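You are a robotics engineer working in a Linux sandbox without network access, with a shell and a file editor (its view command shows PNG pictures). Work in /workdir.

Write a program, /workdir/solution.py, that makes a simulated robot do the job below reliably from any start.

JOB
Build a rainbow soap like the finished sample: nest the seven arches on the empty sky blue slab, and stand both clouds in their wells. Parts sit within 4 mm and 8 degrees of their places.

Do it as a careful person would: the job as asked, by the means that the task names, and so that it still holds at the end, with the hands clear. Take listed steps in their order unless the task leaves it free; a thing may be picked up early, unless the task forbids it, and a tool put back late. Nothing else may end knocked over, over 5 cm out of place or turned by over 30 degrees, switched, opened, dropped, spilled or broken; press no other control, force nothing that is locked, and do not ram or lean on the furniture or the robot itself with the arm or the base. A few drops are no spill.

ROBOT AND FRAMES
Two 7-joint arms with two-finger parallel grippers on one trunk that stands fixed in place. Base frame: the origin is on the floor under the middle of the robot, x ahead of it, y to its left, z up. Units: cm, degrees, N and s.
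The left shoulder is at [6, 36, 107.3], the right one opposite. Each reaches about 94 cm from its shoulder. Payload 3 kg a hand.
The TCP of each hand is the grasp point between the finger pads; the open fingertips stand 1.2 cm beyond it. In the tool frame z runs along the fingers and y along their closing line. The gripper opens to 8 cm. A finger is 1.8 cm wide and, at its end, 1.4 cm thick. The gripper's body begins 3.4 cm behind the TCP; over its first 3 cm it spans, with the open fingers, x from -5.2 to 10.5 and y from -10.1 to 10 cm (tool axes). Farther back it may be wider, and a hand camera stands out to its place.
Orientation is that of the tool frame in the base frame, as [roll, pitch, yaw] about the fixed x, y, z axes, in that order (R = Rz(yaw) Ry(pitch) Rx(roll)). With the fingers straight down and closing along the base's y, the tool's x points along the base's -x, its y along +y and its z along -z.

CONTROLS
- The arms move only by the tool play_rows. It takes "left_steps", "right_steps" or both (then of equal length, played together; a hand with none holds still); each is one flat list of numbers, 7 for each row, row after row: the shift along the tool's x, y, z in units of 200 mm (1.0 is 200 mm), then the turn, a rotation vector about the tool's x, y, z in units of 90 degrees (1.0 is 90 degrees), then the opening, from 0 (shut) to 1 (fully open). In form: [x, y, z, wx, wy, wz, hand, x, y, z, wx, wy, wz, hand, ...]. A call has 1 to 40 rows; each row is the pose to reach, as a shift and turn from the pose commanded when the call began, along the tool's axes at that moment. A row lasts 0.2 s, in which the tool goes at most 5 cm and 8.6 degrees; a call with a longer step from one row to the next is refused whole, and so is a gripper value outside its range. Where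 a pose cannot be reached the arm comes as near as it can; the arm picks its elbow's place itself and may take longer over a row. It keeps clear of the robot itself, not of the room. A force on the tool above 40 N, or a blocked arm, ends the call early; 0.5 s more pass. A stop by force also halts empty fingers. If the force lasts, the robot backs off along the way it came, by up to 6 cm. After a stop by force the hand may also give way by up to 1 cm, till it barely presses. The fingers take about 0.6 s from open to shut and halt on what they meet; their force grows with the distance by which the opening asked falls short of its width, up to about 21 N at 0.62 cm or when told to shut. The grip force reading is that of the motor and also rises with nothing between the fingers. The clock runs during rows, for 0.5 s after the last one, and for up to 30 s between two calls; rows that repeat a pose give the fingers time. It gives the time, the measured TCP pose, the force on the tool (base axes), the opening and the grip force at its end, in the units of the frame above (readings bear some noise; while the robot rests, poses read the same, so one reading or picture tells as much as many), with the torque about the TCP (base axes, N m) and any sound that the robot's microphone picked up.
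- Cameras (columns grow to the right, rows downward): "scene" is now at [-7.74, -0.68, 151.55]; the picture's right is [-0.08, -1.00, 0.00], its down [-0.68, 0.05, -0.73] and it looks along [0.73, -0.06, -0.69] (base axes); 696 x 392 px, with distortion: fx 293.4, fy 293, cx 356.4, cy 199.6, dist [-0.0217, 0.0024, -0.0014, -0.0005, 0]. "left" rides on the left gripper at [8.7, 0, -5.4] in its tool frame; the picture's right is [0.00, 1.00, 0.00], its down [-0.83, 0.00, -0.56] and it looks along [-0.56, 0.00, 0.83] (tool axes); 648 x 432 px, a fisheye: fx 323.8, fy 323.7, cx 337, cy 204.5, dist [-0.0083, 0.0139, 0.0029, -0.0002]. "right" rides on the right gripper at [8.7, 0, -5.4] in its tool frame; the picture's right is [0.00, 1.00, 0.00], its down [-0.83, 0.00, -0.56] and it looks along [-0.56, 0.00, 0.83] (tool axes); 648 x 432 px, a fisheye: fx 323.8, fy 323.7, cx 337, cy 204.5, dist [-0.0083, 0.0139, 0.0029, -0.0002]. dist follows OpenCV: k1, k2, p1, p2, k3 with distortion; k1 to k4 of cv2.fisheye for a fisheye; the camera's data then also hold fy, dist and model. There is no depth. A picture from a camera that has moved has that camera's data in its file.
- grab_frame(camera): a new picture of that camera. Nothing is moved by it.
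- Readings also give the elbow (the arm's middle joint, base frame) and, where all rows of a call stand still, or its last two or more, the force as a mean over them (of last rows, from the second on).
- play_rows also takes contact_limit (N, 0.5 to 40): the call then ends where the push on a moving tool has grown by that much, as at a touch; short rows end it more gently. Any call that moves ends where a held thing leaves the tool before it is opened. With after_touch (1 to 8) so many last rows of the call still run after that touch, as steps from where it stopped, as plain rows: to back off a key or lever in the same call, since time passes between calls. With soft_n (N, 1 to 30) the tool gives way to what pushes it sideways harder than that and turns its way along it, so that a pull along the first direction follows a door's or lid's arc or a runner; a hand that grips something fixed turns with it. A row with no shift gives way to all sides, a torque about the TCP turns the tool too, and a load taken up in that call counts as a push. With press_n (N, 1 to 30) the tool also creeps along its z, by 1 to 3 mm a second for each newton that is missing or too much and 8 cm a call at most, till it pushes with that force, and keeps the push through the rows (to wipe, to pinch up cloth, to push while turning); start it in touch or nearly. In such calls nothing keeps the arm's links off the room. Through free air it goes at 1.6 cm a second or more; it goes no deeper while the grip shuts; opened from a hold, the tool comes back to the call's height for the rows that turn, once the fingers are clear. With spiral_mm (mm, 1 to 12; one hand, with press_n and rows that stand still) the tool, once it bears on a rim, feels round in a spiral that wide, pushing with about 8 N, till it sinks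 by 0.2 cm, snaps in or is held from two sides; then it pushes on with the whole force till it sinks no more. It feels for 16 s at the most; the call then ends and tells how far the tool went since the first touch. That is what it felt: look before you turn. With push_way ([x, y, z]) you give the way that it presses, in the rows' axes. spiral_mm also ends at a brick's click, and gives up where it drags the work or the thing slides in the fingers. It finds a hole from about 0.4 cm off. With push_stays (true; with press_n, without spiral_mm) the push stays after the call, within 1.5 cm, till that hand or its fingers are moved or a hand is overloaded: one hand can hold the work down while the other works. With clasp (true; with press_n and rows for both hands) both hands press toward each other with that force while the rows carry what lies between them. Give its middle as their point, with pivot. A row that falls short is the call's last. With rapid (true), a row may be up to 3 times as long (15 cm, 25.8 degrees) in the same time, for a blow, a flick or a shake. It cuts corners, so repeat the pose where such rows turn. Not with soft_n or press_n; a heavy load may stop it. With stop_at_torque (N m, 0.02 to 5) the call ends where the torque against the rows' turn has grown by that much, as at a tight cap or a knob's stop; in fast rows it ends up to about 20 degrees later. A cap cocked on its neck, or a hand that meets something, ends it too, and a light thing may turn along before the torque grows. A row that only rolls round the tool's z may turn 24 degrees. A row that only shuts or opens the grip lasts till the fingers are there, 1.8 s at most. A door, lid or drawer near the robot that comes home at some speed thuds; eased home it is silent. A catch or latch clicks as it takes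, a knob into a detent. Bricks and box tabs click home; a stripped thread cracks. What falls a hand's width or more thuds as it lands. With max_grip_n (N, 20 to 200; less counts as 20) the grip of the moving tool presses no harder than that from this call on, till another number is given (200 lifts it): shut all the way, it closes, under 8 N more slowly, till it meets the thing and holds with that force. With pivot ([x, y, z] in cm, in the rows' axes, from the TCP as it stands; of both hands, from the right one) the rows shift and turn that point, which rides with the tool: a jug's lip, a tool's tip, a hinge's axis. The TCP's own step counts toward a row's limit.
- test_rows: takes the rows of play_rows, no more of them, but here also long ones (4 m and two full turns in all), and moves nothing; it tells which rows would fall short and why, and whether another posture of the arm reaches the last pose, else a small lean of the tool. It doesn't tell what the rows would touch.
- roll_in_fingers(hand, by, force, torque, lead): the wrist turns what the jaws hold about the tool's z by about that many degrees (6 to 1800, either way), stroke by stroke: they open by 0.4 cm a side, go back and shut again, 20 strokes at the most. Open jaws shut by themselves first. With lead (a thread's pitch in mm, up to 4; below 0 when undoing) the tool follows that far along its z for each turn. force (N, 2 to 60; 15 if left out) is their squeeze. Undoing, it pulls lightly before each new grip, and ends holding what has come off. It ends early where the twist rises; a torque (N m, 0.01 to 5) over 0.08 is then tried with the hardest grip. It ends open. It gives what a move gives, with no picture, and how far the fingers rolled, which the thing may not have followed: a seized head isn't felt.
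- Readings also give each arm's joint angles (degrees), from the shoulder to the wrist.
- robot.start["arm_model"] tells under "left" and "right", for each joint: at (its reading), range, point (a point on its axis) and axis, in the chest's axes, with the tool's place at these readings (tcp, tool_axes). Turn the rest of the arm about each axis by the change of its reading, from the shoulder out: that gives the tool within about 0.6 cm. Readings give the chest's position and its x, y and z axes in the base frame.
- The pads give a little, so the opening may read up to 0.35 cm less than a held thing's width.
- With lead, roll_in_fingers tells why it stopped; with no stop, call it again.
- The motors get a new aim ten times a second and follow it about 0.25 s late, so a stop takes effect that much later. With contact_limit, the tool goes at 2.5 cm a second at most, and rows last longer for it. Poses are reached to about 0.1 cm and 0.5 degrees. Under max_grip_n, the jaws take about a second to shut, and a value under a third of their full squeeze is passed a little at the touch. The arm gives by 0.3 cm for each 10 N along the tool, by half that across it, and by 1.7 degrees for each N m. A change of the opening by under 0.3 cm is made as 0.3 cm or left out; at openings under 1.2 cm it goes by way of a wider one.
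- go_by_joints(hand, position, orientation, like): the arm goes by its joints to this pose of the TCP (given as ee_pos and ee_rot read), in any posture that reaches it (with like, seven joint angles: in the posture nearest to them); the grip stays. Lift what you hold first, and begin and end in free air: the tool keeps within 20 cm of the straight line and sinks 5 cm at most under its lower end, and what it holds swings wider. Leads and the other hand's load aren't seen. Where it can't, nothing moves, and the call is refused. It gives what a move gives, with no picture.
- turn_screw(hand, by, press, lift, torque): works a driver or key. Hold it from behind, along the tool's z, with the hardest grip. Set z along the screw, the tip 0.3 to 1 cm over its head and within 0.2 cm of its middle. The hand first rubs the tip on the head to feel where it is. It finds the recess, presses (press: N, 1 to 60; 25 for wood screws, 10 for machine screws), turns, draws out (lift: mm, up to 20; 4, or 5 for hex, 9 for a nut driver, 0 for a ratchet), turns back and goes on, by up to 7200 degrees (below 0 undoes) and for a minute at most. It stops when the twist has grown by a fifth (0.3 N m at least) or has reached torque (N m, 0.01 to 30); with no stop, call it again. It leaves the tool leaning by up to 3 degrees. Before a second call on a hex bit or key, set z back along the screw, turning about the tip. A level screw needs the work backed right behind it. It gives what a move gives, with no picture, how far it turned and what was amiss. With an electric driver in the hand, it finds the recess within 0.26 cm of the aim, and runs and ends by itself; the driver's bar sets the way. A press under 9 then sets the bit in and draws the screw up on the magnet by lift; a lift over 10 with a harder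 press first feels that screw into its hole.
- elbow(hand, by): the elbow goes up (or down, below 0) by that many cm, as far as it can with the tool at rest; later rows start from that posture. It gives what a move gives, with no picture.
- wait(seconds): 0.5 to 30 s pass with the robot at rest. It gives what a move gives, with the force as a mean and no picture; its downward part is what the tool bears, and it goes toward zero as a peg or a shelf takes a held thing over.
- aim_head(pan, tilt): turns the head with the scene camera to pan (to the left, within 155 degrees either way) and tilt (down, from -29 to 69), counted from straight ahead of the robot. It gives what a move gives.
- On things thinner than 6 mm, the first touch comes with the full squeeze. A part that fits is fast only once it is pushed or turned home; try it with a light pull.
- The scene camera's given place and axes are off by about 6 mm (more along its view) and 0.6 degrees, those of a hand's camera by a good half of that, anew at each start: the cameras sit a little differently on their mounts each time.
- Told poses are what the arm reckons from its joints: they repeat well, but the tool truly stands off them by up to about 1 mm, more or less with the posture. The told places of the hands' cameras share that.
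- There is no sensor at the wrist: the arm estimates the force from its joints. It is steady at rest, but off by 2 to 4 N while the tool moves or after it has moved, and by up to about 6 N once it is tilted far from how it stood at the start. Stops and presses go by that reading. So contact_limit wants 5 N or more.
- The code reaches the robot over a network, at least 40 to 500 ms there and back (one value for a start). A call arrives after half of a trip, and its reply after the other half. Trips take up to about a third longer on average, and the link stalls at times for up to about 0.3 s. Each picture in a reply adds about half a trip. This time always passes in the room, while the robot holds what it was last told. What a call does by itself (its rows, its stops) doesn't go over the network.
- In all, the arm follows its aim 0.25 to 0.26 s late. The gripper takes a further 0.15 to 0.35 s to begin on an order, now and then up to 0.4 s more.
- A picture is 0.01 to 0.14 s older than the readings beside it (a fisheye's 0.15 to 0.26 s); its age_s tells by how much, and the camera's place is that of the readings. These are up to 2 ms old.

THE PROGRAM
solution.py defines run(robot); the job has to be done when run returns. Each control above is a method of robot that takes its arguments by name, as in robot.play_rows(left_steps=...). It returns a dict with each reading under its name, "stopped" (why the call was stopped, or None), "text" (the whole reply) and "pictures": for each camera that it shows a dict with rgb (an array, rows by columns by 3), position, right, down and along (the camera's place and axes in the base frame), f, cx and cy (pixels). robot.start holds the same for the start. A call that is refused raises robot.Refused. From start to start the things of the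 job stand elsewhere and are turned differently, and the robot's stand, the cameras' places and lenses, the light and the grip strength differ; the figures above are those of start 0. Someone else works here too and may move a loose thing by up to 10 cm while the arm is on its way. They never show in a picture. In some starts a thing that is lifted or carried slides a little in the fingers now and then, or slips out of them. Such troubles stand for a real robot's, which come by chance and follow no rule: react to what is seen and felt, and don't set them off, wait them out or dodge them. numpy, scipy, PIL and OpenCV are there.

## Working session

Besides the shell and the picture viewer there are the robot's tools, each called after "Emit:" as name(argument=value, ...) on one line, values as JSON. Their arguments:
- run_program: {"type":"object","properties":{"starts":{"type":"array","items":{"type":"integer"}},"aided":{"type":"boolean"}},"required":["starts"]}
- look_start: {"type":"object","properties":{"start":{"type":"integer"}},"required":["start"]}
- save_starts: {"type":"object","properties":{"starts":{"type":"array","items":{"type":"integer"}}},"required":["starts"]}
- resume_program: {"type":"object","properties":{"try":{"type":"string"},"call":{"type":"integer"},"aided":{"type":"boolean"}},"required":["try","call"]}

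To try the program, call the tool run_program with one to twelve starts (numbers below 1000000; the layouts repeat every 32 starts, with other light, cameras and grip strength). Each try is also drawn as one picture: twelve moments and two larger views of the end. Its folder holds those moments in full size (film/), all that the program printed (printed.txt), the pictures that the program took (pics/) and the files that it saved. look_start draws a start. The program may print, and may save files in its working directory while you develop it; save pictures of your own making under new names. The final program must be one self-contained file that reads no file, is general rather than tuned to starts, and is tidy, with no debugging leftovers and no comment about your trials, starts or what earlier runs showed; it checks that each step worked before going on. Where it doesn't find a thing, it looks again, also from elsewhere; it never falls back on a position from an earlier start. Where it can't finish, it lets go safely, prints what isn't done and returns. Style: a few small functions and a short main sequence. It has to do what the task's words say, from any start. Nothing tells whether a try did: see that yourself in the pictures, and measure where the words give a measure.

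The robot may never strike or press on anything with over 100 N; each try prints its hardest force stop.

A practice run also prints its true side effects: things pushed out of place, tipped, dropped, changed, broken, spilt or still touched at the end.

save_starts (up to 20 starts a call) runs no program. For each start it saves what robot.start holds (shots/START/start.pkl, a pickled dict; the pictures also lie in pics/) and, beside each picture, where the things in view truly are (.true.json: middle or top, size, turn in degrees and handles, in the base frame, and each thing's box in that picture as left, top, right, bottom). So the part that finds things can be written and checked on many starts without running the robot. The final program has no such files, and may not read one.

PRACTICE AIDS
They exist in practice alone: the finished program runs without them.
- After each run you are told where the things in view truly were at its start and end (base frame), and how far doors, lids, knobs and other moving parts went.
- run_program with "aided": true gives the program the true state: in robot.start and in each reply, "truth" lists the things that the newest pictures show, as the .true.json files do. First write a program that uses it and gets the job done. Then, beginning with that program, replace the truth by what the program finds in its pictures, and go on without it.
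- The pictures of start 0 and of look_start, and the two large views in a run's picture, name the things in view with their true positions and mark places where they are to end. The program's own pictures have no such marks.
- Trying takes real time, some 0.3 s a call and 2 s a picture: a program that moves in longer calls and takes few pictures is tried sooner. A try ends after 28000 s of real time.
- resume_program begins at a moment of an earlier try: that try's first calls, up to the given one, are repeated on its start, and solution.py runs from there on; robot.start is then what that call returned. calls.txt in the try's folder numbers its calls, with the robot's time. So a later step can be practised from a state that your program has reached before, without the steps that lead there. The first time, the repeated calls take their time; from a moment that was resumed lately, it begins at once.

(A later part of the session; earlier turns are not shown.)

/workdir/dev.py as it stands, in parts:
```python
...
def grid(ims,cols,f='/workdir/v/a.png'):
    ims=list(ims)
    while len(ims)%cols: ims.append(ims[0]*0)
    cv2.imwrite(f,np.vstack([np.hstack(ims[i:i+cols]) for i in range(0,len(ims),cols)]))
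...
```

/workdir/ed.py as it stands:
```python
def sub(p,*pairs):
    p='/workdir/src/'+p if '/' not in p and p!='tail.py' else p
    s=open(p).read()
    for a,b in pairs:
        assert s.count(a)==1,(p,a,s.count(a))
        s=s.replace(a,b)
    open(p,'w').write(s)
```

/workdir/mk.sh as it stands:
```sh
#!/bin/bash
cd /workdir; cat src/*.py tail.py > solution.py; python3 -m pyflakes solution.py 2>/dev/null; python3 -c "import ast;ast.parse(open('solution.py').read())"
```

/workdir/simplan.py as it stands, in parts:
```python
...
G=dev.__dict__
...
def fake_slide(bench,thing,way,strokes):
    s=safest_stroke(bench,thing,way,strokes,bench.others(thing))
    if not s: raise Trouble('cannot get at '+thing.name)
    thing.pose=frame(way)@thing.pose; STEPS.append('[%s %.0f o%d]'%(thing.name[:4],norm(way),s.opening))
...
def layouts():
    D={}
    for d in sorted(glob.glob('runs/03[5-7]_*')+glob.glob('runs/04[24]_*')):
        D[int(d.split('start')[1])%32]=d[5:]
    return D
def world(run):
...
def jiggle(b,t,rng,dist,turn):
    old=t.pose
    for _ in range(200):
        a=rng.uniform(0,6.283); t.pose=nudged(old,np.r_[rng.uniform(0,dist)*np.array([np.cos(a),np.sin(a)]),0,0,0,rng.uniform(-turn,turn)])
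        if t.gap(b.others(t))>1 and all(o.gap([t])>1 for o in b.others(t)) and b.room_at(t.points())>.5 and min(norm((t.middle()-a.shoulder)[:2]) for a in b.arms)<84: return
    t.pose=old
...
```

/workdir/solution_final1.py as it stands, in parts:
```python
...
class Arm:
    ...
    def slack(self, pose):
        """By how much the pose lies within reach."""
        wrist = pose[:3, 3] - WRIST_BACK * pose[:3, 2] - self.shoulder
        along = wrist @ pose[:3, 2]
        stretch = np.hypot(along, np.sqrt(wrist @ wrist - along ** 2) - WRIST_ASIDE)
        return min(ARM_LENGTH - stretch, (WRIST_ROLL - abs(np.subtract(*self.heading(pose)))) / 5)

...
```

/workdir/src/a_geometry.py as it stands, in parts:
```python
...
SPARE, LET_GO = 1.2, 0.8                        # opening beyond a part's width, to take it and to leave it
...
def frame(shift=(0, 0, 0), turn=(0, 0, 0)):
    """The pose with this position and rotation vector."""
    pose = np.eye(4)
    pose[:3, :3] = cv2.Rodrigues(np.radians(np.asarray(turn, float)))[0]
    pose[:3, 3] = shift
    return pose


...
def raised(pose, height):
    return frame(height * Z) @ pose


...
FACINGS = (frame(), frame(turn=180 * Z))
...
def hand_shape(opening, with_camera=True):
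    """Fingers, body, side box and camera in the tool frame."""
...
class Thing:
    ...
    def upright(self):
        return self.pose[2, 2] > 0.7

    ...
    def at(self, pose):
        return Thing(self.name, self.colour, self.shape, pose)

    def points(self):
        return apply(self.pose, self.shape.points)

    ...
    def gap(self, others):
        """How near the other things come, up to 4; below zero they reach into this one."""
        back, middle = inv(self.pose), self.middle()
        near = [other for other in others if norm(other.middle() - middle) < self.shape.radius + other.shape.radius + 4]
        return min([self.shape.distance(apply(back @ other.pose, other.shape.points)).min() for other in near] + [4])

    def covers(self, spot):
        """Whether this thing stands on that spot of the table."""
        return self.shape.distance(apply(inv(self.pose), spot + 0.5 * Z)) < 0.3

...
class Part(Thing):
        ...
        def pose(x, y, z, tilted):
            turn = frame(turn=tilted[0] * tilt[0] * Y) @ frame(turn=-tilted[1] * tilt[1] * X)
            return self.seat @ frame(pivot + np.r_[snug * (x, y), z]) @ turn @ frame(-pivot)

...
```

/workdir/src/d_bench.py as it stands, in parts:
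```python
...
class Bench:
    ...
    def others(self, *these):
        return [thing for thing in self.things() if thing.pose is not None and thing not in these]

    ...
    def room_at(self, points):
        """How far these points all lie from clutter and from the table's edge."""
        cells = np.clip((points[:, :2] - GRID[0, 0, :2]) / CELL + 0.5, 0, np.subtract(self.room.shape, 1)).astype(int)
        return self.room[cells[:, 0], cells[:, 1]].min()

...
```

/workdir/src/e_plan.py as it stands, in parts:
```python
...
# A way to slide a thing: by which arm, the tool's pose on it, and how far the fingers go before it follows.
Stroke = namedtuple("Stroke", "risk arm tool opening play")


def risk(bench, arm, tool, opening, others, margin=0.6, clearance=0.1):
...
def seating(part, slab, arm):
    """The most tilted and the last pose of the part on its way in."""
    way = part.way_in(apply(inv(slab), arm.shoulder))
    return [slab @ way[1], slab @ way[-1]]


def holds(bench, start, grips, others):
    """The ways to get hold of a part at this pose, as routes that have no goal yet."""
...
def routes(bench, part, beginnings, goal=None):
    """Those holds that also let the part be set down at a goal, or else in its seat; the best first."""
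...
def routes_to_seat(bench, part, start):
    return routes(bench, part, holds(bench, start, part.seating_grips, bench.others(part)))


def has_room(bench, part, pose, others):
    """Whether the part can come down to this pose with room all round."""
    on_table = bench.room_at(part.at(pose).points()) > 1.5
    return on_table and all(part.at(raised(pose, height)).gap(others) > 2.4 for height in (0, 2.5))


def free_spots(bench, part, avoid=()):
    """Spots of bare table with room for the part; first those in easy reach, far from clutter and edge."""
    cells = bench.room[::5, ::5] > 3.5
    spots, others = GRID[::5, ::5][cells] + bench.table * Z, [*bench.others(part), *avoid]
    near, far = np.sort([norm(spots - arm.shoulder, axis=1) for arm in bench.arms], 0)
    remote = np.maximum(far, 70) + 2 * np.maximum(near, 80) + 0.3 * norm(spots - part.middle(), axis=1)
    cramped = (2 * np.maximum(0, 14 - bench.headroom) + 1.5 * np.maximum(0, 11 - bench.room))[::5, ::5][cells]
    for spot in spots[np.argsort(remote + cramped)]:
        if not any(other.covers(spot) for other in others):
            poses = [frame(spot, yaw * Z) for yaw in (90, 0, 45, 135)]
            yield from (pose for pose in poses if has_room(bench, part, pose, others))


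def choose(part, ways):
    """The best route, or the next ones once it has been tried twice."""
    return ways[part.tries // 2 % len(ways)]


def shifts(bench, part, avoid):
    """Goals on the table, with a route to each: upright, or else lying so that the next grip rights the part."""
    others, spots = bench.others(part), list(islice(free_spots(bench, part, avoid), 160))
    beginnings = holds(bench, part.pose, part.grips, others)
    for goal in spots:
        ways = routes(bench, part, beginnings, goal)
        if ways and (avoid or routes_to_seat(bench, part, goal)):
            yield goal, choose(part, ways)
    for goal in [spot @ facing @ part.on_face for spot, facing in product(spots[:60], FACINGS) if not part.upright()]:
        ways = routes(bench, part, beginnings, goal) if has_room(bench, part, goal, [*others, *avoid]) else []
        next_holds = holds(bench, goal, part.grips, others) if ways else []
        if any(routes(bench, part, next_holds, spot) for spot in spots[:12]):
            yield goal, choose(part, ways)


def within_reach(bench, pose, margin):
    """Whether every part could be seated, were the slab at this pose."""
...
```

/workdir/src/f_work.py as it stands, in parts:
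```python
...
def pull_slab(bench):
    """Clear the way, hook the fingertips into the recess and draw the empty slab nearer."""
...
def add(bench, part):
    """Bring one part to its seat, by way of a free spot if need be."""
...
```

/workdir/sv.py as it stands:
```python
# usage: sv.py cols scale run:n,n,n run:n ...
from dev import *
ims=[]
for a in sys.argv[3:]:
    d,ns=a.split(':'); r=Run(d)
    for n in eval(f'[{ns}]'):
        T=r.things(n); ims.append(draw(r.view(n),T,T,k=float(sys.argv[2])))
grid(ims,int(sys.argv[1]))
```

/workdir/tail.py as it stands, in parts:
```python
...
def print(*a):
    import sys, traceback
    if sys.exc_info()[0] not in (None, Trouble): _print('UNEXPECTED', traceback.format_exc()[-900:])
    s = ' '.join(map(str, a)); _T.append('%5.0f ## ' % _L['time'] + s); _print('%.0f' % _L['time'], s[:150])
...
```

```bash
cd /workdir && cat > dbg_sim.py <<'E'
import sys
from simplan import *
import simplan
def top(b,extra=(),k=8):
    im=np.full((80*k,120*k,3),255,np.uint8)
    def P(p): return np.int32(np.c_[(60-p[:,1])*k,(115-p[:,0])*k])
    room=cv2.resize(np.uint8(np.clip(b.room*20,0,255))[::-1,::-1],(120*k,80*k))
    im[:]=(100+room[...,None]*.6).astype(np.uint8)
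    C=dict(purple=(200,0,150),blue=(255,0,0),teal=(180,180,0),green=(0,200,0),yellow=(0,255,255),orange=(0,140,255),red=(0,0,255),white=(50,50,50),sky=(255,200,100))
    for t in list(extra)+b.others():
        for p in P(t.points()): cv2.circle(im,tuple(p),1,C.get(t.colour,(200,0,200)),-1)
    return im[12*k:60*k,5*k:105*k]
D=layouts(); ims=[]
class Stop(BaseException): pass
def halt(bench,thing,way,strokes):
    if thing is not bench.slab: raise Stop(thing)
    fake_slide(bench,thing,way,strokes)
G['slide']=halt
for seed,n in eval(sys.argv[1]):
    b=world(D[n]); rng=np.random.default_rng(seed*100+n); simplan.STEPS=[]
    if seed:
        jiggle(b,b.slab,rng,6,180 if seed%2 else 25)
        for i in rng.choice(9,3): jiggle(b,b.parts[i],rng,10,90)
    try:
        if not within_reach(b,b.slab.pose,1): pull_slab(b)
        for p in b.parts: add(b,p)
    except Stop as e:
        o=e.args[0]; sp=list(islice(free_spots(b,o),160))
        print(n,o.name,'holds',len(holds(b,o.pose,o.grips,b.others(o))),'spots',len(sp),'to seat',sum(bool(routes_to_seat(b,o,s)) for s in sp[:30]))
        for arm in b.arms:
            for g in o.seating_grips:
                for f in FACINGS:
                    ts=[p@f@g.pose for p in seating(o,b.slab.pose,arm)]
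                    if min(arm.slack(t) for t in ts)>.6:
                        h=Thing('hand',None,hand_shape(g.width+LET_GO),ts[-1])
                        print('  ',arm.side,g.cost*40,round(min(arm.slack(t) for t in ts),1),[(x.name,round(float(h.gap([x])),2)) for x in b.others(o) if h.gap([x])<.3])
    ims.append(top(b))
grid(ims,2)
E
timeout 500 python3 dbg_sim.py "[(2,13),(2,20),(4,20)]"
```

```text
13 blue arch holds 11 spots 160 to seat 0
   right 0.0 1.4 [('slab', 0.28)]
   right 8.0 2.8 [('slab', 0.28)]
   right 15.0 3.8 [('slab', 0.28)]
   right 22.0 4.6 [('slab', 0.28)]
   right 30.0 5.3 [('slab', 0.28)]
   right 38.0 5.8 [('slab', 0.25), ('teal arch', -0.47)]
20 purple arch holds 7 spots 145 to seat 16
   right 15.0 1.2 [('slab', 0.19)]
   right 22.0 2.2 [('slab', 0.11)]
   right 30.0 3.1 [('slab', -0.01)]
   right 38.0 3.8 [('slab', -0.14), ('orange arch', 0.24)]
   left 0.0 1.0 []
   left 8.0 1.9 []
   left 15.0 0.6 [('slab', 0.19)]
   left 15.0 2.6 [('slab', 0.19)]
   left 22.0 0.7 [('slab', 0.11)]
   left 22.0 3.1 [('slab', 0.11)]
   left 30.0 0.7 [('slab', -0.01)]
   left 30.0 3.6 [('slab', -0.01)]
   left 38.0 0.7 [('slab', -0.14)]
   left 38.0 3.8 [('sample', -0.59), ('slab', -0.14)]
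20 purple arch holds 11 spots 154 to seat 0
   right 22.0 1.4 [('slab', 0.11)]
   right 30.0 2.5 [('slab', -0.01)]
   right 38.0 3.3 [('slab', -0.14)]
   left 0.0 1.5 []
   left 0.0 1.5 []
   left 8.0 1.6 []
   left 8.0 2.2 []
   left 15.0 1.6 [('slab', 0.19)]
   left 15.0 2.7 [('slab', 0.19)]
   left 22.0 1.6 [('slab', 0.11)]
   left 22.0 3.0 [('sample', 0.23), ('slab', 0.11)]
   left 30.0 1.7 [('slab', -0.01)]
   left 30.0 3.2 [('sample', -0.96), ('slab', -0.01)]
   left 38.0 1.7 [('slab', -0.14)]
   left 38.0 3.3 [('sample', -1.57), ('slab', -0.14)]
```

View /workdir/v/a.png

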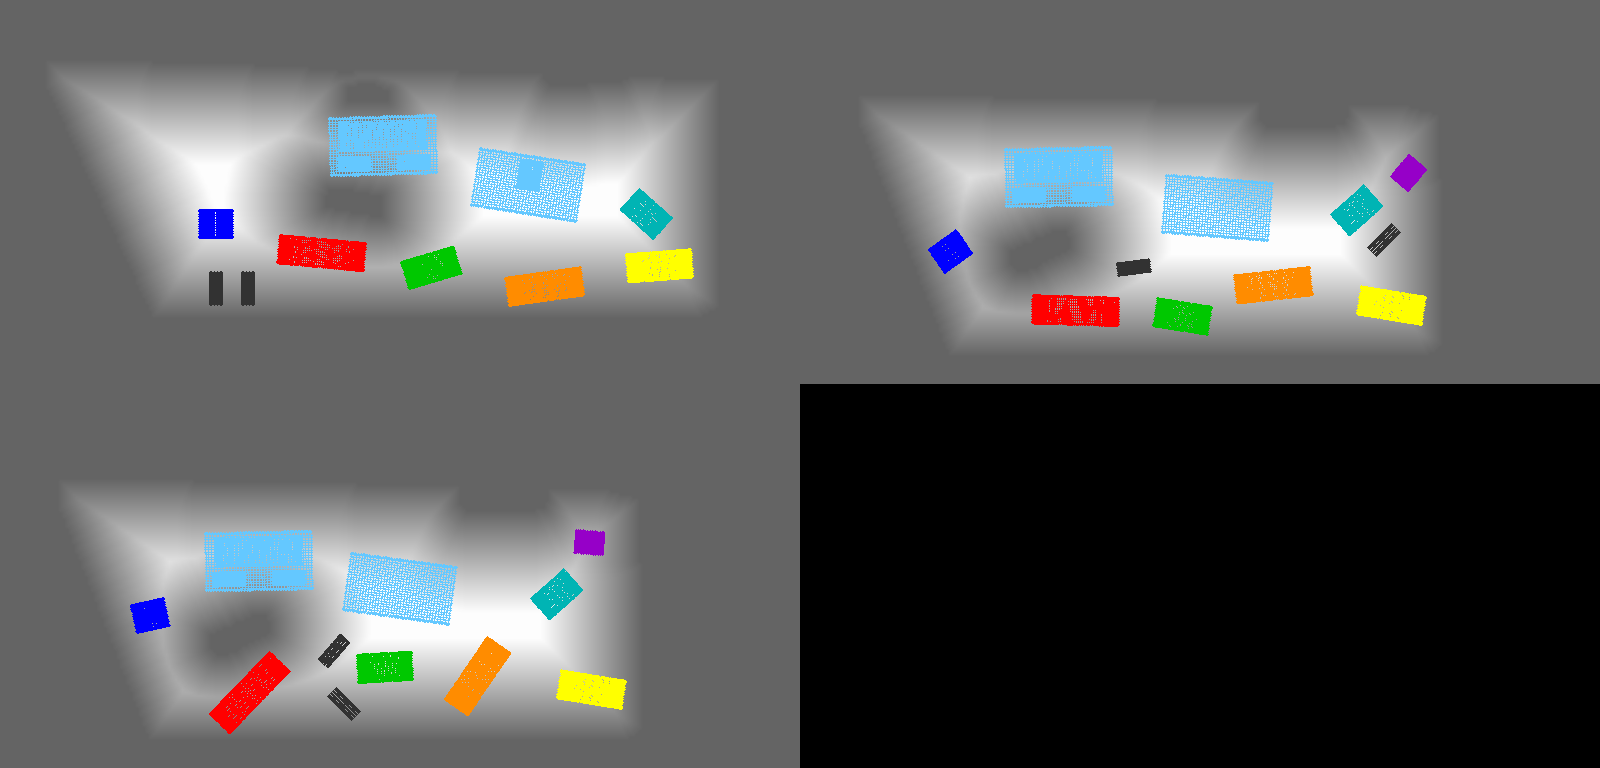

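```bash
cd /workdir && python3 - <<'E'
from ed import sub
sub('e_plan.py',
('''def has_room(bench, part, pose, others):
    """Whether the part can come down to this pose with room all round."""
    on_table = bench.room_at(part.at(pose).points()) > 1.5
    return on_table and all(part.at(raised(pose, height)).gap(others) > 2.4 for height in (0, 2.5))
''','''def room_round(bench, part, pose, others):
    """How much room the part has all round as it comes down to this pose."""
    if bench.room_at(part.at(pose).points()) < 1.5:
        return 0
    return min(part.at(raised(pose, height)).gap(others) for height in (0, 2.5))
'''),
('''    for spot in spots[np.argsort(remote + cramped)]:
        if not any(other.covers(spot) for other in others):
            poses = [frame(spot, yaw * Z) for yaw in (90, 0, 45, 135)]
            yield from (pose for pose in poses if has_room(bench, part, pose, others))
''','''    spots = [spot for spot in spots[np.argsort(remote + cramped)] if not any(other.covers(spot) for other in others)]
    for (least, most), spot, yaw in product(((ROOMY, 9), (TIGHT, ROOMY)), spots, (90, 0, 45, 135)):
        if least < room_round(bench, part, frame(spot, yaw * Z), others) <= most:
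            yield frame(spot, yaw * Z)
'''),
('if has_room(bench, part, goal, [*others, *avoid]) else []','if room_round(bench, part, goal, [*others, *avoid]) > ROOMY else []'),
('''    others, spots = bench.others(part), list(islice(free_spots(bench, part, avoid), 160))
    beginnings = holds(bench, part.pose, part.grips, others)
    for goal in spots:
        ways = routes(bench, part, beginnings, goal)
        if ways and (avoid or routes_to_seat(bench, part, goal)):
            yield goal, choose(part, ways)
''','''    others, spots = bench.others(part), list(islice(free_spots(bench, part, avoid), 160))
    beginnings = holds(bench, part.pose, part.grips, others)
    for goal in free_spots(bench, part, avoid) if beginnings and part.upright() else spots:
        ways = routes(bench, part, beginnings, goal)
        if ways and (avoid or routes_to_seat(bench, part, goal)):
            yield goal, choose(part, ways)
'''),
('''Stroke = namedtuple("Stroke", "risk arm tool opening play")
''','''Stroke = namedtuple("Stroke", "risk arm tool opening play")
ROOMY, TIGHT = 2.4, 1.2                         # room round a part that is set down: wished for, and the least
'''))
E
./mk.sh; (timeout 570 python3 simplan.py "[13,20]" "[2,4]" > o1.txt & timeout 570 python3 simplan.py "[]" "[6]" > o2.txt; wait); cat o1.txt o2.txt | cut -c1-170
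```

```text
2 13 [86. -9.] -99 pbww[slab 6 o7].b.......w. ok 41
2 20 [81.  1.] -95 w[slab 4 o7]p......... ok 16
4 13 [ 85. -10.] -89 w[slab 6 o7]p......r... ok 11
4 20 [80.  4.] -98 w[slab 3 o7]p.......w.. ok 19
6 1 [82. -3.] -90 pt[slab 5 o7]......... ok 9
6 2 [ 79. -10.] -70 ......... ok 5
6 5 [83. -5.] -80 b[slab 5 o7].b........ ok 9
6 missing
6 7 [ 85. -14.] -104 [slab 4 o7]o.....o.r... ok 6
6 8 [83. -9.] -156 ww[slab 7 o0]......... ok 14
6 9 [ 74. -11.] -142 ......r... ok 8
6 10 [ 75. -10.] -93 ......... ok 4
6 11 [77. -1.] -90 ......... ok 5
6 12 [72. -7.] -75 ......... ok 7
6 13 [85. -9.] -91 bww[slab 6 o7]......r..w. ok 12
6 14 [ 76. -11.] -85 ......... ok 5
6 15 [72.  1.] -98 ......... ok 5
6 16 [73. -4.] -109 ......... ok 5
6 17 [71. -7.] -99 p.......w.. ok 7
6 18 [ 76. -15.] -102 p......... ok 5
6 19 [74. -8.] -88 ......... ok 4
6 20 [79.  0.] -77 w[slab 2 o7]p......... ok 15
6 21 [84. -1.] -88 btw[slab 8 o7]......... ok 12
6 24 [80.  1.] -121 pt[slab 2 o7]......r.w.. ok 10
6 25 [ 84. -15.] -87 pbww[slab 4 o7]p.b........ ok 13
6 28 [80.  2.] -65 w[slab 2 o7]p.b.t....... ok 11
6 30 [78.  6.] -111 p.o........ ok 13
6 31 [84.  8.] 179 bg[slab 10 o0]........w. ok 20
```

Emit:
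run_program(starts=[95,92,89,88], aided=true)

```text
start 95: the program ran to its end; ended at 593 s after 241 calls; force stops 0; side effects: none; picture: runs/048_start95/film.png
truly, at the start (base frame, cm): sky blue soap slab middle [83.2, 8.1, 77.1], turned -173.0 degrees; purple soap arch middle [71.3, -6.6, 76.7], turned 52.0 degrees; blue soap arch middle [71.3, 5.2, 77.0], turned -87.0 degrees; teal soap arch middle [80.9, -18.3, 77.4], turned -83.0 degrees; green soap arch middle [65.5, 6.7, 77.7], turned -92.0 degrees; yellow soap arch middle [64.1, -18.6, 78.0], turned -11.0 degrees; orange soap arch middle [63.1, -6.9, 78.4], turned -92.0 degrees; red soap arch middle [77.1, 37.9, 78.7], turned -28.0 degrees; soap cloud middle [64.1, 13.3, 77.3], turned -161.0 degrees; soap cloud middle [77.1, -2.2, 77.3], turned -72.0 degrees; sample sign middle [68.5, 23.4, 77.1], turned -56.0 degrees
truly, at the end (base frame, cm): sky blue soap slab middle [74.7, 8.3, 77.1], turned -173.0 degrees; purple soap arch middle [74.8, 7.1, 78.1], turned 7.0 degrees; blue soap arch middle [74.8, 7.1, 78.4], turned 7.0 degrees; teal soap arch middle [74.8, 7.1, 78.8], turned -173.0 degrees; green soap arch middle [74.8, 7.0, 79.1], turned -173.0 degrees; yellow soap arch middle [74.9, 7.0, 79.4], turned 7.0 degrees; orange soap arch middle [74.8, 7.0, 79.8], turned -173.0 degrees; red soap arch middle [74.8, 7.0, 80.1], turned 7.0 degrees; soap cloud middle [78.1, 10.8, 78.7], turned -174.0 degrees; soap cloud middle [70.8, 10.0, 78.7], turned -174.0 degrees; sample sign middle [68.5, 23.4, 77.1], turned -56.0 degrees
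593 cpu 52 elbow 111.1 [31, -36, -32, 145, -20, 68, 11, -13, -30, 6, 145, 4, 65, -9]

start 92: the program ran to its end; ended at 618 s after 281 calls; force stops 0; side effects: none; picture: runs/048_start92/film.png
truly, at the start (base frame, cm): sky blue soap slab middle [79.5, 2.3, 77.1], turned -85.0 degrees; purple soap arch middle [82.8, -18.2, 76.7], turned 138.0 degrees; blue soap arch middle [69.6, 12.2, 77.0], turned -87.0 degrees; teal soap arch middle [73.6, -16.1, 77.4], turned -1.0 degrees; green soap arch middle [63.3, 14.0, 77.7], turned -63.0 degrees; yellow soap arch middle [65.2, -17.5, 78.0], turned -131.0 degrees; orange soap arch middle [61.6, -1.2, 78.4], turned -92.0 degrees; red soap arch middle [65.0, 29.3, 78.7], turned -81.0 degrees; soap cloud middle [71.1, 3.1, 77.3], turned 8.0 degrees; soap cloud middle [70.4, -6.4, 77.3], turned -42.0 degrees; sample sign middle [71.9, 23.1, 77.1], turned -102.0 degrees; finished rainbow soap middle [79.6, 17.5, 79.4], turned -92.0 degrees; soap base cube middle [88.9, -11.0, 77.8], turned 5.0 degrees; soap base cube middle [90.0, -6.1, 77.8], turned -28.0 degrees
truly, at the end (base frame, cm): sky blue soap slab middle [75.4, 2.2, 77.1], turned -84.0 degrees; purple soap arch middle [76.7, 2.3, 78.1], turned 96.0 degrees; blue soap arch middle [76.7, 2.3, 78.4], turned -84.0 degrees; teal soap arch middle [76.7, 2.3, 78.8], turned 96.0 degrees; green soap arch middle [76.7, 2.4, 79.1], turned -84.0 degrees; yellow soap arch middle [76.7, 2.3, 79.4], turned -84.0 degrees; orange soap arch middle [76.6, 2.3, 79.8], turned -84.0 degrees; red soap arch middle [76.6, 2.3, 80.1], turned -84.0 degrees; soap cloud middle [72.9, 5.6, 78.7], turned -84.0 degrees; soap cloud middle [73.7, -1.7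, 78.7], turned -84.0 degrees
233 Trouble: the blue arch is not where it was.
618 cpu 65 elbow 109.79 [22, -34, -25, 145, -15, 67, 7, -2, -31, -4, 146, -2, 65, -4]

start 89: the program ran to its end; ended at 632 s after 297 calls; force stops 0; side effects: none; picture: runs/048_start89/film.png
truly, at the start (base frame, cm): sky blue soap slab middle [85.3, -16.6, 77.1], turned -87.0 degrees; purple soap arch middle [83.2, -27.4, 76.7], turned -95.0 degrees; blue soap arch middle [77.2, -5.3, 77.0], turned 141.0 degrees; teal soap arch middle [83.8, -33.7, 77.4], turned -61.0 degrees; green soap arch middle [69.3, -5.1, 77.7], turned 111.0 degrees; yellow soap arch middle [69.1, -31.0, 78.0], turned -88.0 degrees; orange soap arch middle [68.4, -20.0, 78.4], turned 88.0 degrees; red soap arch middle [72.3, 6.3, 78.7], turned -87.0 degrees; soap cloud middle [77.1, -25.3, 77.3], turned -154.0 degrees; soap cloud middle [76.4, -20.0, 77.3], turned 70.0 degrees; sample sign middle [78.4, 4.0, 77.1], turned -89.0 degrees; finished rainbow soap middle [85.5, 4.5, 79.4], turned -88.0 degrees
truly, at the end (base frame, cm): sky blue soap slab middle [80.6, -17.7, 77.1], turned -87.0 degrees; purple soap arch middle [81.8, -17.6, 78.1], turned -88.0 degrees; blue soap arch middle [81.8, -17.6, 78.4], turned -87.0 degrees; teal soap arch middle [81.8, -17.6, 78.8], turned -87.0 degrees; green soap arch middle [81.8, -17.6, 79.1], turned -88.0 degrees; yellow soap arch middle [81.8, -17.6, 79.4], turned 93.0 degrees; orange soap arch middle [81.8, -17.6, 79.8], turned 93.0 degrees; red soap arch middle [81.8, -17.7, 80.1], turned -87.0 degrees; soap cloud middle [78.3, -14.1, 78.7], turned 93.0 degrees; soap cloud middle [78.7, -21.5, 78.7], turned 93.0 degrees
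88    STOP stopped in row 7 (right hand): the force on the tool changed by as much as  [1.30 0.60 -0.50]
172 Trouble: the teal arch has been moved.
238    TEXT right hand out of reach, approached as far as the arm can: row 6 (row 6: the arm is stretched; short by 1.6 cm and 8.0 degrees)
354    TEXT right hand out of reach, approached as far as the arm can: row 14 (row 14: the arm is stretched; short by 0.7 cm and 6.0 degrees)
384    TEXT right hand out of reach, approached as far as the arm can: row 7 (row 7: the arm is stretched; short by 0.6 cm and 7.0 degrees)
632 cpu 67 elbow 104.7 [16, -32, -20, 145, -11, 66, 4, -4, -30, -2, 145, 0, 65, -6]

start 88: the program ran to its end; ended at 786 s after 353 calls; force stops 1, the hardest at 40 N; side effects: none; picture: runs/048_start88/film.png
truly, at the start (base frame, cm): sky blue soap slab middle [79.1, 0.9, 77.1], turned -99.0 degrees; purple soap arch middle [75.3, -12.2, 76.7], turned 13.0 degrees; blue soap arch middle [61.8, 2.9, 77.0], turned 44.0 degrees; teal soap arch middle [70.5, 1.4, 77.4], turned -92.0 degrees; green soap arch middle [64.1, 15.2, 77.7], turned -130.0 degrees; yellow soap arch middle [61.6, -18.7, 78.0], turned -57.0 degrees; orange soap arch middle [63.2, -7.9, 78.4], turned -96.0 degrees; red soap arch middle [70.4, 33.7, 78.7], turned -15.0 degrees; soap cloud middle [70.5, 9.1, 77.3], turned 3.0 degrees; soap cloud middle [81.0, -18.1, 77.3], turned 125.0 degrees; sample sign middle [72.1, 23.2, 77.1], turned -81.0 degrees; finished rainbow soap middle [79.2, 19.5, 79.4], turned -90.0 degrees
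truly, at the end (base frame, cm): sky blue soap slab middle [71.0, -2.1, 77.1], turned -99.0 degrees; purple soap arch middle [72.2, -2.3, 78.1], turned -99.0 degrees; blue soap arch middle [72.2, -2.3, 78.4], turned 81.0 degrees; teal soap arch middle [72.2, -2.3, 78.8], turned -99.0 degrees; green soap arch middle [72.2, -2.4, 79.1], turned -99.0 degrees; yellow soap arch middle [72.2, -2.4, 79.4], turned -99.0 degrees; orange soap arch middle [72.2, -2.3, 79.8], turned -99.0 degrees; red soap arch middle [72.2, -2.3, 80.1], turned -99.0 degrees; soap cloud middle [69.4, 1.8, 78.7], turned -99.0 degrees; soap cloud middle [68.3, -5.5, 78.7], turned 81.0 degrees
153 Trouble: the slab is not where it was slid to.
217    STOP stopped in row 1 (right hand): the force on the tool passed its limit at 40 [-2.40 0.60 3.40]
218 Trouble: the fingers missed the purple arch.
248    TEXT right hand out of reach, approached as far as the arm can: row 8 (row 8: the arm is stretched; short by 0.8 cm and 9.0 degrees)
398    STOP stopped in row 4 (left hand): the held thing left the tool; the commanded p [-0.40 0.20 0.30]
398 Trouble: the green arch slipped out of the fingers.
592    STOP stopped in row 3 (left hand): the held thing left the tool; the commanded p [-0.60 -1.10 0.00]
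592 Trouble: the red arch slipped out of the fingers.
785 cpu 96 elbow 105.42 [-5, -30, -1, 145, -1, 65, -6, -14, -30, 7, 145, 4, 65, -10]
```

```bash
cd /workdir && awk '$1>=60 && $1<=270' runs/048_start88/log.txt | grep -v refine | cut -c1-190
```

```text
   61 inspect slab q0.94 [79.13 0.96 76.06] -99.1 err [0.03 0.06 0.06] -0.1 tilt 0 left v6
   61 pull slab q0.00 [-2.68 -1.35 0.00]
   61 shift teal arch q0.00 [69.00 -16.00 76.02] 135.0 err [-1.50 -17.40 -0.02] 47.0 tilt 0 (0.12, 'right', 0)
   80 locate teal arch q0.99 [70.50 1.35 76.02] 88.4 err [0.00 -0.05 -0.02] 0.4 tilt 0 v8
   84 locate teal arch q0.95 [70.48 1.36 76.02] 88.2 err [-0.02 -0.04 -0.02] 0.2 tilt 0 v9
   88 taken teal arch q0.00 [70.48 1.36 76.02] 88.4 err [-0.02 -0.04 -0.02] 0.4 tilt 0 ('right', 3.36)
   92 load teal arch q0.98 [68.95 -15.96 83.70] 135.0 err [-0.05 0.03 -0.04] 0.0 tilt 0 [-0.03 0.00 0.06 -0.14 0.00 0.12] v10
  102 shift cloud q0.00 [69.00 8.00 76.02] 0.0 err [-1.50 -1.10 0.04] -3.0 tilt 0 (0.09, 'left', 0)
  116 locate cloud q0.93 [70.56 9.09 76.02] 2.8 err [0.06 -0.01 0.04] -0.2 tilt 0 v11
  120 locate cloud q0.90 [70.67 9.07 76.02] 2.1 err [0.17 -0.03 0.04] -0.9 tilt 0 v12
  124 taken cloud q0.00 [70.67 9.09 76.02] 2.2 err [0.17 -0.01 0.04] -0.8 tilt 0 ('left', 1.36)
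  126 load cloud q0.98 [68.97 7.97 83.84] 0.3 err [0.08 -0.02 0.06] 0.3 tilt 0 [0.11 -0.00 -0.05 -0.25 0.30 0.21] v13
  136 slide slab q0.00 [79.13 0.96 76.02] -99.1 err [0.03 0.06 0.02] -0.1 tilt 0 [-2.68 -1.35 0.00 7.00 0.18]
  142 locate slab q0.98 [79.14 0.95 76.02] -99.1 err [0.04 0.05 0.02] -0.1 tilt 0 v14
  153 slid slab q0.18 [76.54 -0.50 76.02] -96.5 err [4.44 2.00 0.02] 3.5 tilt 0 v15
  153 ## Trouble: the slab is not where it was slid to.
  161 share teal arch q0.70 (1.89,) v16
  161 search slab q0.62 [72.11 -2.51 75.87] 79.8 err [0.01 -0.01 -0.13] -0.2 tilt 0 [0.0, 0.0]
  180 inspect slab q0.96 [72.09 -2.47 76.06] -100.3 err [-0.01 0.03 0.06] -0.3 tilt 0 left v19
  201 inspect slab q0.97 [72.07 -2.54 76.01] -100.5 err [-0.03 -0.04 0.01] -0.5 tilt 0 right v22
  201 routes purple arch q0.00 []
  201 shift purple arch q0.00 [75.00 -20.00 76.03] 45.0 err [-0.30 -7.80 0.03] 32.0 tilt 0 (1.38, 'right', 40)
  208 locate purple arch q1.00 [75.28 -12.35 76.19] 13.0 err [-0.02 -0.15 0.19] -0.0 tilt 0 v24
  212 locate purple arch q0.89 [75.32 -12.39 76.19] 13.2 err [0.02 -0.19 0.19] 0.2 tilt 0 v25
  217 ##    STOP stopped in row 1 (right hand): the force on the tool passed its limit at 40 [-2.40 0.60 3.40]
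  218 ## Trouble: the fingers missed the purple arch.
  226 routes purple arch q0.00 []
  226 shift purple arch q0.00 [77.00 8.00 76.03] 90.0 err [1.50 20.10 0.03] 77.0 tilt 0 (4.11, 'right', 82)
  238 locate purple arch q1.00 [75.48 -12.13 76.19] -167.2 err [-0.02 -0.03 0.19] -0.2 tilt 0 v28
  242 locate purple arch q0.85 [75.48 -12.11 76.19] -166.9 err [-0.02 -0.01 0.19] 0.1 tilt 0 v29
  246 taken purple arch q0.00 [75.47 -12.11 76.19] -167.0 err [-0.03 -0.01 0.19] -0.0 tilt 0 ('right', 2.6)
  248 ##    TEXT right hand out of reach, approached as far as the arm can: row 8 (row 8: the arm is stretched; short by 0.8 cm and 9.0 degrees)
  260 load purple arch q0.97 [76.95 8.02 83.82] 89.9 err [-0.00 -0.08 -0.10] -0.1 tilt 12 [-0.14 0.00 0.17 0.00 -0.00 -0.25] v30
```

```bash
cd /workdir && awk '$1>=70 && $1<=250' runs/048_start89/log.txt | grep -v 'refine\|load' | cut -c1-190
```

```text
   70 locate purple arch q1.00 [83.29 -27.35 76.13] 84.4 err [0.09 0.05 0.13] -0.6 tilt 0 v8
   74 locate purple arch q1.00 [83.28 -27.35 76.13] 84.8 err [0.08 0.05 0.13] -0.2 tilt 0 v9
   79 taken purple arch q0.00 [83.30 -27.35 76.13] 84.9 err [0.10 0.05 0.13] -0.1 tilt 0 ('right', 3.38)
   88 ##    STOP stopped in row 7 (right hand): the force on the tool changed by as much as  [1.30 0.60 -0.50]
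   91 shift cloud q0.00 [73.00 -12.00 76.13] 0.0 err [-3.40 8.00 0.16] -70.0 tilt 0 (0.12, 'right', 0)
   98 locate cloud q1.00 [77.13 -25.30 76.13] 26.3 err [0.03 -0.00 0.16] 0.3 tilt 0 v11
  101 locate cloud q1.00 [77.14 -25.31 76.13] 26.2 err [0.04 -0.01 0.16] 0.2 tilt 0 v12
  106 taken cloud q0.00 [77.16 -25.31 76.13] 26.2 err [0.07 -0.00 0.16] 0.2 tilt 0 ('right', 3.91)
  118 shift cloud q0.00 [67.00 4.00 76.13] 90.0 err [-6.00 16.00 -7.54] -90.0 tilt 0 (0.13, 'right', 0)
  126 locate cloud q1.00 [76.47 -19.94 76.13] 70.6 err [0.07 0.06 0.16] 0.6 tilt 0 v14
  126 share green arch q0.70 (0.47,) v14
  126 share teal arch q0.00 (0.34,) v14
  129 locate cloud q1.00 [76.43 -19.97 76.13] 70.2 err [0.03 0.03 0.16] 0.2 tilt 0 v15
  133 taken cloud q0.00 [76.44 -19.95 76.13] 70.2 err [0.04 0.05 0.16] 0.2 tilt 0 ('right', 3.91)
  146 slide slab q0.00 [85.31 -16.52 76.13] -87.6 err [0.01 0.08 0.13] -0.6 tilt 0 [-3.88 -0.95 0.00 7.00 0.22]
  156 locate slab q0.93 [85.33 -16.50 76.13] -87.5 err [0.03 0.10 0.13] -0.5 tilt 0 v17
  167 slid slab q0.94 [81.69 -17.11 76.13] -87.5 err [0.09 0.09 0.13] -0.5 tilt 0 v18
  167 routes purple arch q3.00 [(1.03, 'right', 0), (1.58, 'right', 8)]
  172 locate purple arch q0.73 [74.92 -31.96 76.13] -0.5 err [0.02 0.04 0.13] -0.5 tilt 0 v19
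  172 share teal arch q0.00 (1.0,) v19
  172 ## Trouble: the teal arch has been moved.
  180 share yellow arch q0.56 (1.96,) v20
  184 share yellow arch q0.64 (2.92,) v20
  191 share yellow arch q0.70 (3.9,) v20
  210 seek teal arch q0.75 [76.04 -37.03 76.13] 117.0 err [0.04 -0.03 0.09] -0.0 tilt 0 (0.64,) v27
  210 routes purple arch q0.00 []
  210 shift teal arch q0.00 [75.00 22.00 76.13] 45.0 err [-1.00 59.00 0.09] -72.0 tilt 0 (3.81, 'right', 38)
  228 locate teal arch q0.95 [76.09 -37.01 76.13] -63.1 err [0.09 -0.01 0.09] -0.1 tilt 0 v29
  231 locate teal arch q0.95 [76.07 -37.01 76.13] -63.0 err [0.07 -0.01 0.09] -0.0 tilt 0 v30
  236 taken teal arch q0.00 [76.01 -37.03 76.13] -63.2 err [0.01 -0.03 0.09] -0.2 tilt 0 ('right', 3.38)
  238 ##    TEXT right hand out of reach, approached as far as the arm can: row 6 (row 6: the arm is stretched; short by 1.6 cm and 8.0 degrees)
```

```bash
cd /workdir && awk '{t=$0} /1[345][0-9]\.[0-9]/' runs/048_start88/calls.txt | cut -c1-160 | head -30; python3 sv.py 2 1 048_start88:14,15
```

```text
51 132.7 s play_rows
52 134.1 s play_rows
53 136.2 s play_rows
54 139.2 s play_rows
55 141.7 s play_rows
56 141.8 s grab_frame
57 146.7 s play_rows
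58 149.8 s play_rows
59 152.9 s play_rows
60 153.1 s grab_frame
61 157.2 s play_rows
```

View /workdir/v/a.png

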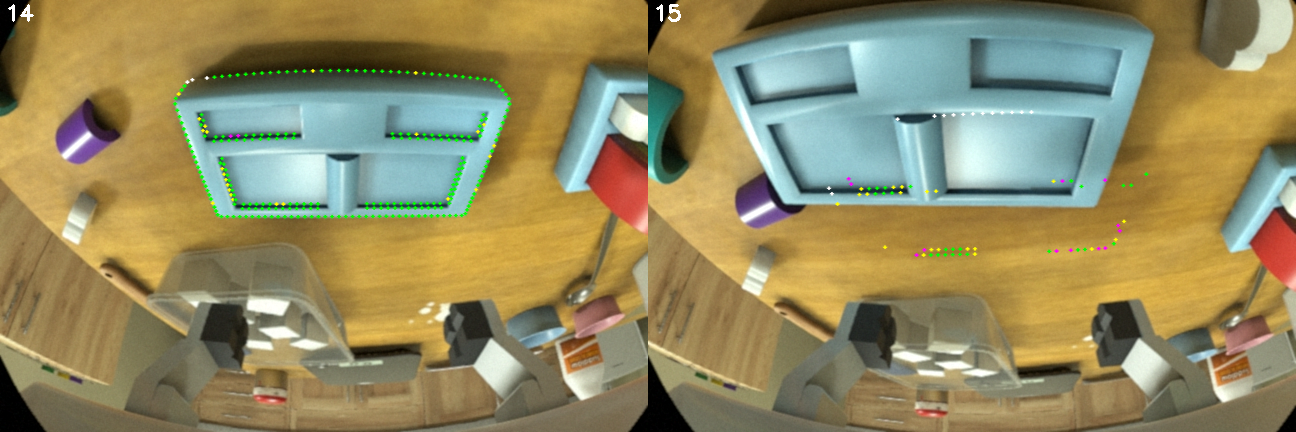

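```bash
cd /workdir && cat > solution.py <<'E'
def run(robot):
    s=robot.start
    for sd in ('left','right'): print(sd, s[sd+'_ee_pos'], s[sd+'_ee_rot'], s[sd+'_gripper_width'], s[sd+'_ft_force'])
    r=robot.grab_frame(camera='scene')
    print([(t['centre'],t['yaw']) for t in r['truth'] if 'slab' in t['name']])
E
```

```text
(no output)
```

Emit:
resume_program(try="048_start88", call=57, aided=true)

```text
start 88: the program ran to its end; ended at 147 s after 1 calls; force stops 0; side effects: none; picture: runs/049_start88/film.png
truly, at the start (base frame, cm): sky blue soap slab middle [79.1, 0.9, 77.1], turned -99.0 degrees; purple soap arch middle [75.3, -12.2, 76.7], turned 13.0 degrees; blue soap arch middle [61.8, 2.9, 77.0], turned 44.0 degrees; teal soap arch middle [70.5, 1.4, 77.4], turned -92.0 degrees; green soap arch middle [64.1, 15.2, 77.7], turned -130.0 degrees; yellow soap arch middle [61.6, -18.7, 78.0], turned -57.0 degrees; orange soap arch middle [63.2, -7.9, 78.4], turned -96.0 degrees; red soap arch middle [70.4, 33.7, 78.7], turned -15.0 degrees; soap cloud middle [70.5, 9.1, 77.3], turned 3.0 degrees; soap cloud middle [81.0, -18.1, 77.3], turned 125.0 degrees; sample sign middle [72.1, 23.2, 77.1], turned -81.0 degrees; finished rainbow soap middle [79.2, 19.5, 79.4], turned -90.0 degrees
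truly, at the end (base frame, cm): sky blue soap slab middle [72.1, -2.5, 77.1], turned -101.0 degrees; purple soap arch middle [75.3, -12.2, 76.7], turned 13.0 degrees; blue soap arch middle [61.8, 2.9, 77.0], turned 44.0 degrees; teal soap arch middle [69.0, -16.0, 77.4], turned -45.0 degrees; green soap arch middle [64.1, 15.2, 77.7], turned -130.0 degrees; yellow soap arch middle [61.6, -18.7, 78.0], turned -57.0 degrees; orange soap arch middle [63.2, -7.9, 78.4], turned -96.0 degrees; red soap arch middle [70.4, 33.7, 78.7], turned -15.0 degrees; soap cloud middle [69.0, 8.1, 77.4], turned 0.0 degrees; soap cloud middle [81.0, -18.1, 77.3], turned 125.0 degrees; soap base cube middle [90.0, -6.1, 77.8], turned -28.0 degrees; soap base cube middle [88.9, -11.0, 77.8], turned 5.0 degrees; soap cube tub middle [94.5, -8.0, 78.2], turned 3.0 degrees; soap base cube middle [92.9, -10.3, 77.8], turned 33.0 degrees; soap base cube middle [96.0, -7.2, 77.8], turned 12.0 degrees; finished rainbow soap middle [79.2, 19.5, 79.4], turned -90.0 degrees
left [80.03, 0.81, 78.96] [179.9, 15.2, 170.8] 7.04 [-1.2, 0.0, 1.1]
right [43.97, -39.99, 109.27] [179.9, 0.1, -179.8] 4.16 [-1.7, 0.7, -1.1]
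[([72.1, -2.5, 77.1], -101.0)]
```

Emit:
resume_program(try="048_start88", call=58, aided=true)

```text
start 88: the program ran to its end; ended at 150 s after 1 calls; force stops 0; side effects: none; picture: runs/050_start88/film.png
truly, at the start (base frame, cm): sky blue soap slab middle [79.1, 0.9, 77.1], turned -99.0 degrees; purple soap arch middle [75.3, -12.2, 76.7], turned 13.0 degrees; blue soap arch middle [61.8, 2.9, 77.0], turned 44.0 degrees; teal soap arch middle [70.5, 1.4, 77.4], turned -92.0 degrees; green soap arch middle [64.1, 15.2, 77.7], turned -130.0 degrees; yellow soap arch middle [61.6, -18.7, 78.0], turned -57.0 degrees; orange soap arch middle [63.2, -7.9, 78.4], turned -96.0 degrees; red soap arch middle [70.4, 33.7, 78.7], turned -15.0 degrees; soap cloud middle [70.5, 9.1, 77.3], turned 3.0 degrees; soap cloud middle [81.0, -18.1, 77.3], turned 125.0 degrees; sample sign middle [72.1, 23.2, 77.1], turned -81.0 degrees; finished rainbow soap middle [79.2, 19.5, 79.4], turned -90.0 degrees
truly, at the end (base frame, cm): sky blue soap slab middle [72.1, -2.5, 77.1], turned -100.0 degrees; purple soap arch middle [75.3, -12.2, 76.7], turned 13.0 degrees; blue soap arch middle [61.8, 2.9, 77.0], turned 44.0 degrees; teal soap arch middle [69.0, -16.0, 77.4], turned -45.0 degrees; green soap arch middle [64.1, 15.2, 77.7], turned -130.0 degrees; yellow soap arch middle [61.6, -18.7, 78.0], turned -57.0 degrees; orange soap arch middle [63.2, -7.9, 78.4], turned -96.0 degrees; red soap arch middle [70.4, 33.7, 78.7], turned -15.0 degrees; soap cloud middle [69.0, 8.1, 77.4], turned 0.0 degrees; soap cloud middle [81.0, -18.1, 77.3], turned 125.0 degrees; soap base cube middle [90.0, -6.1, 77.8], turned -28.0 degrees; soap base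 cube middle [88.9, -11.0, 77.8], turned 5.0 degrees; soap base cube middle [92.9, -10.3, 77.8], turned 33.0 degrees; soap cube tub middle [94.5, -8.0, 78.2], turned 3.0 degrees; soap base cube middle [96.0, -7.2, 77.8], turned 12.0 degrees; finished rainbow soap middle [79.2, 19.5, 79.4], turned -90.0 degrees
left [76.74, -0.83, 78.9] [179.9, 15.2, 170.8] 7.04 [0.4, 0.2, -0.6]
right [43.97, -39.99, 109.28] [179.9, 0.1, -179.8] 4.16 [-1.8, 0.7, -1.3]
[([72.1, -2.5, 77.1], -100.0)]
```

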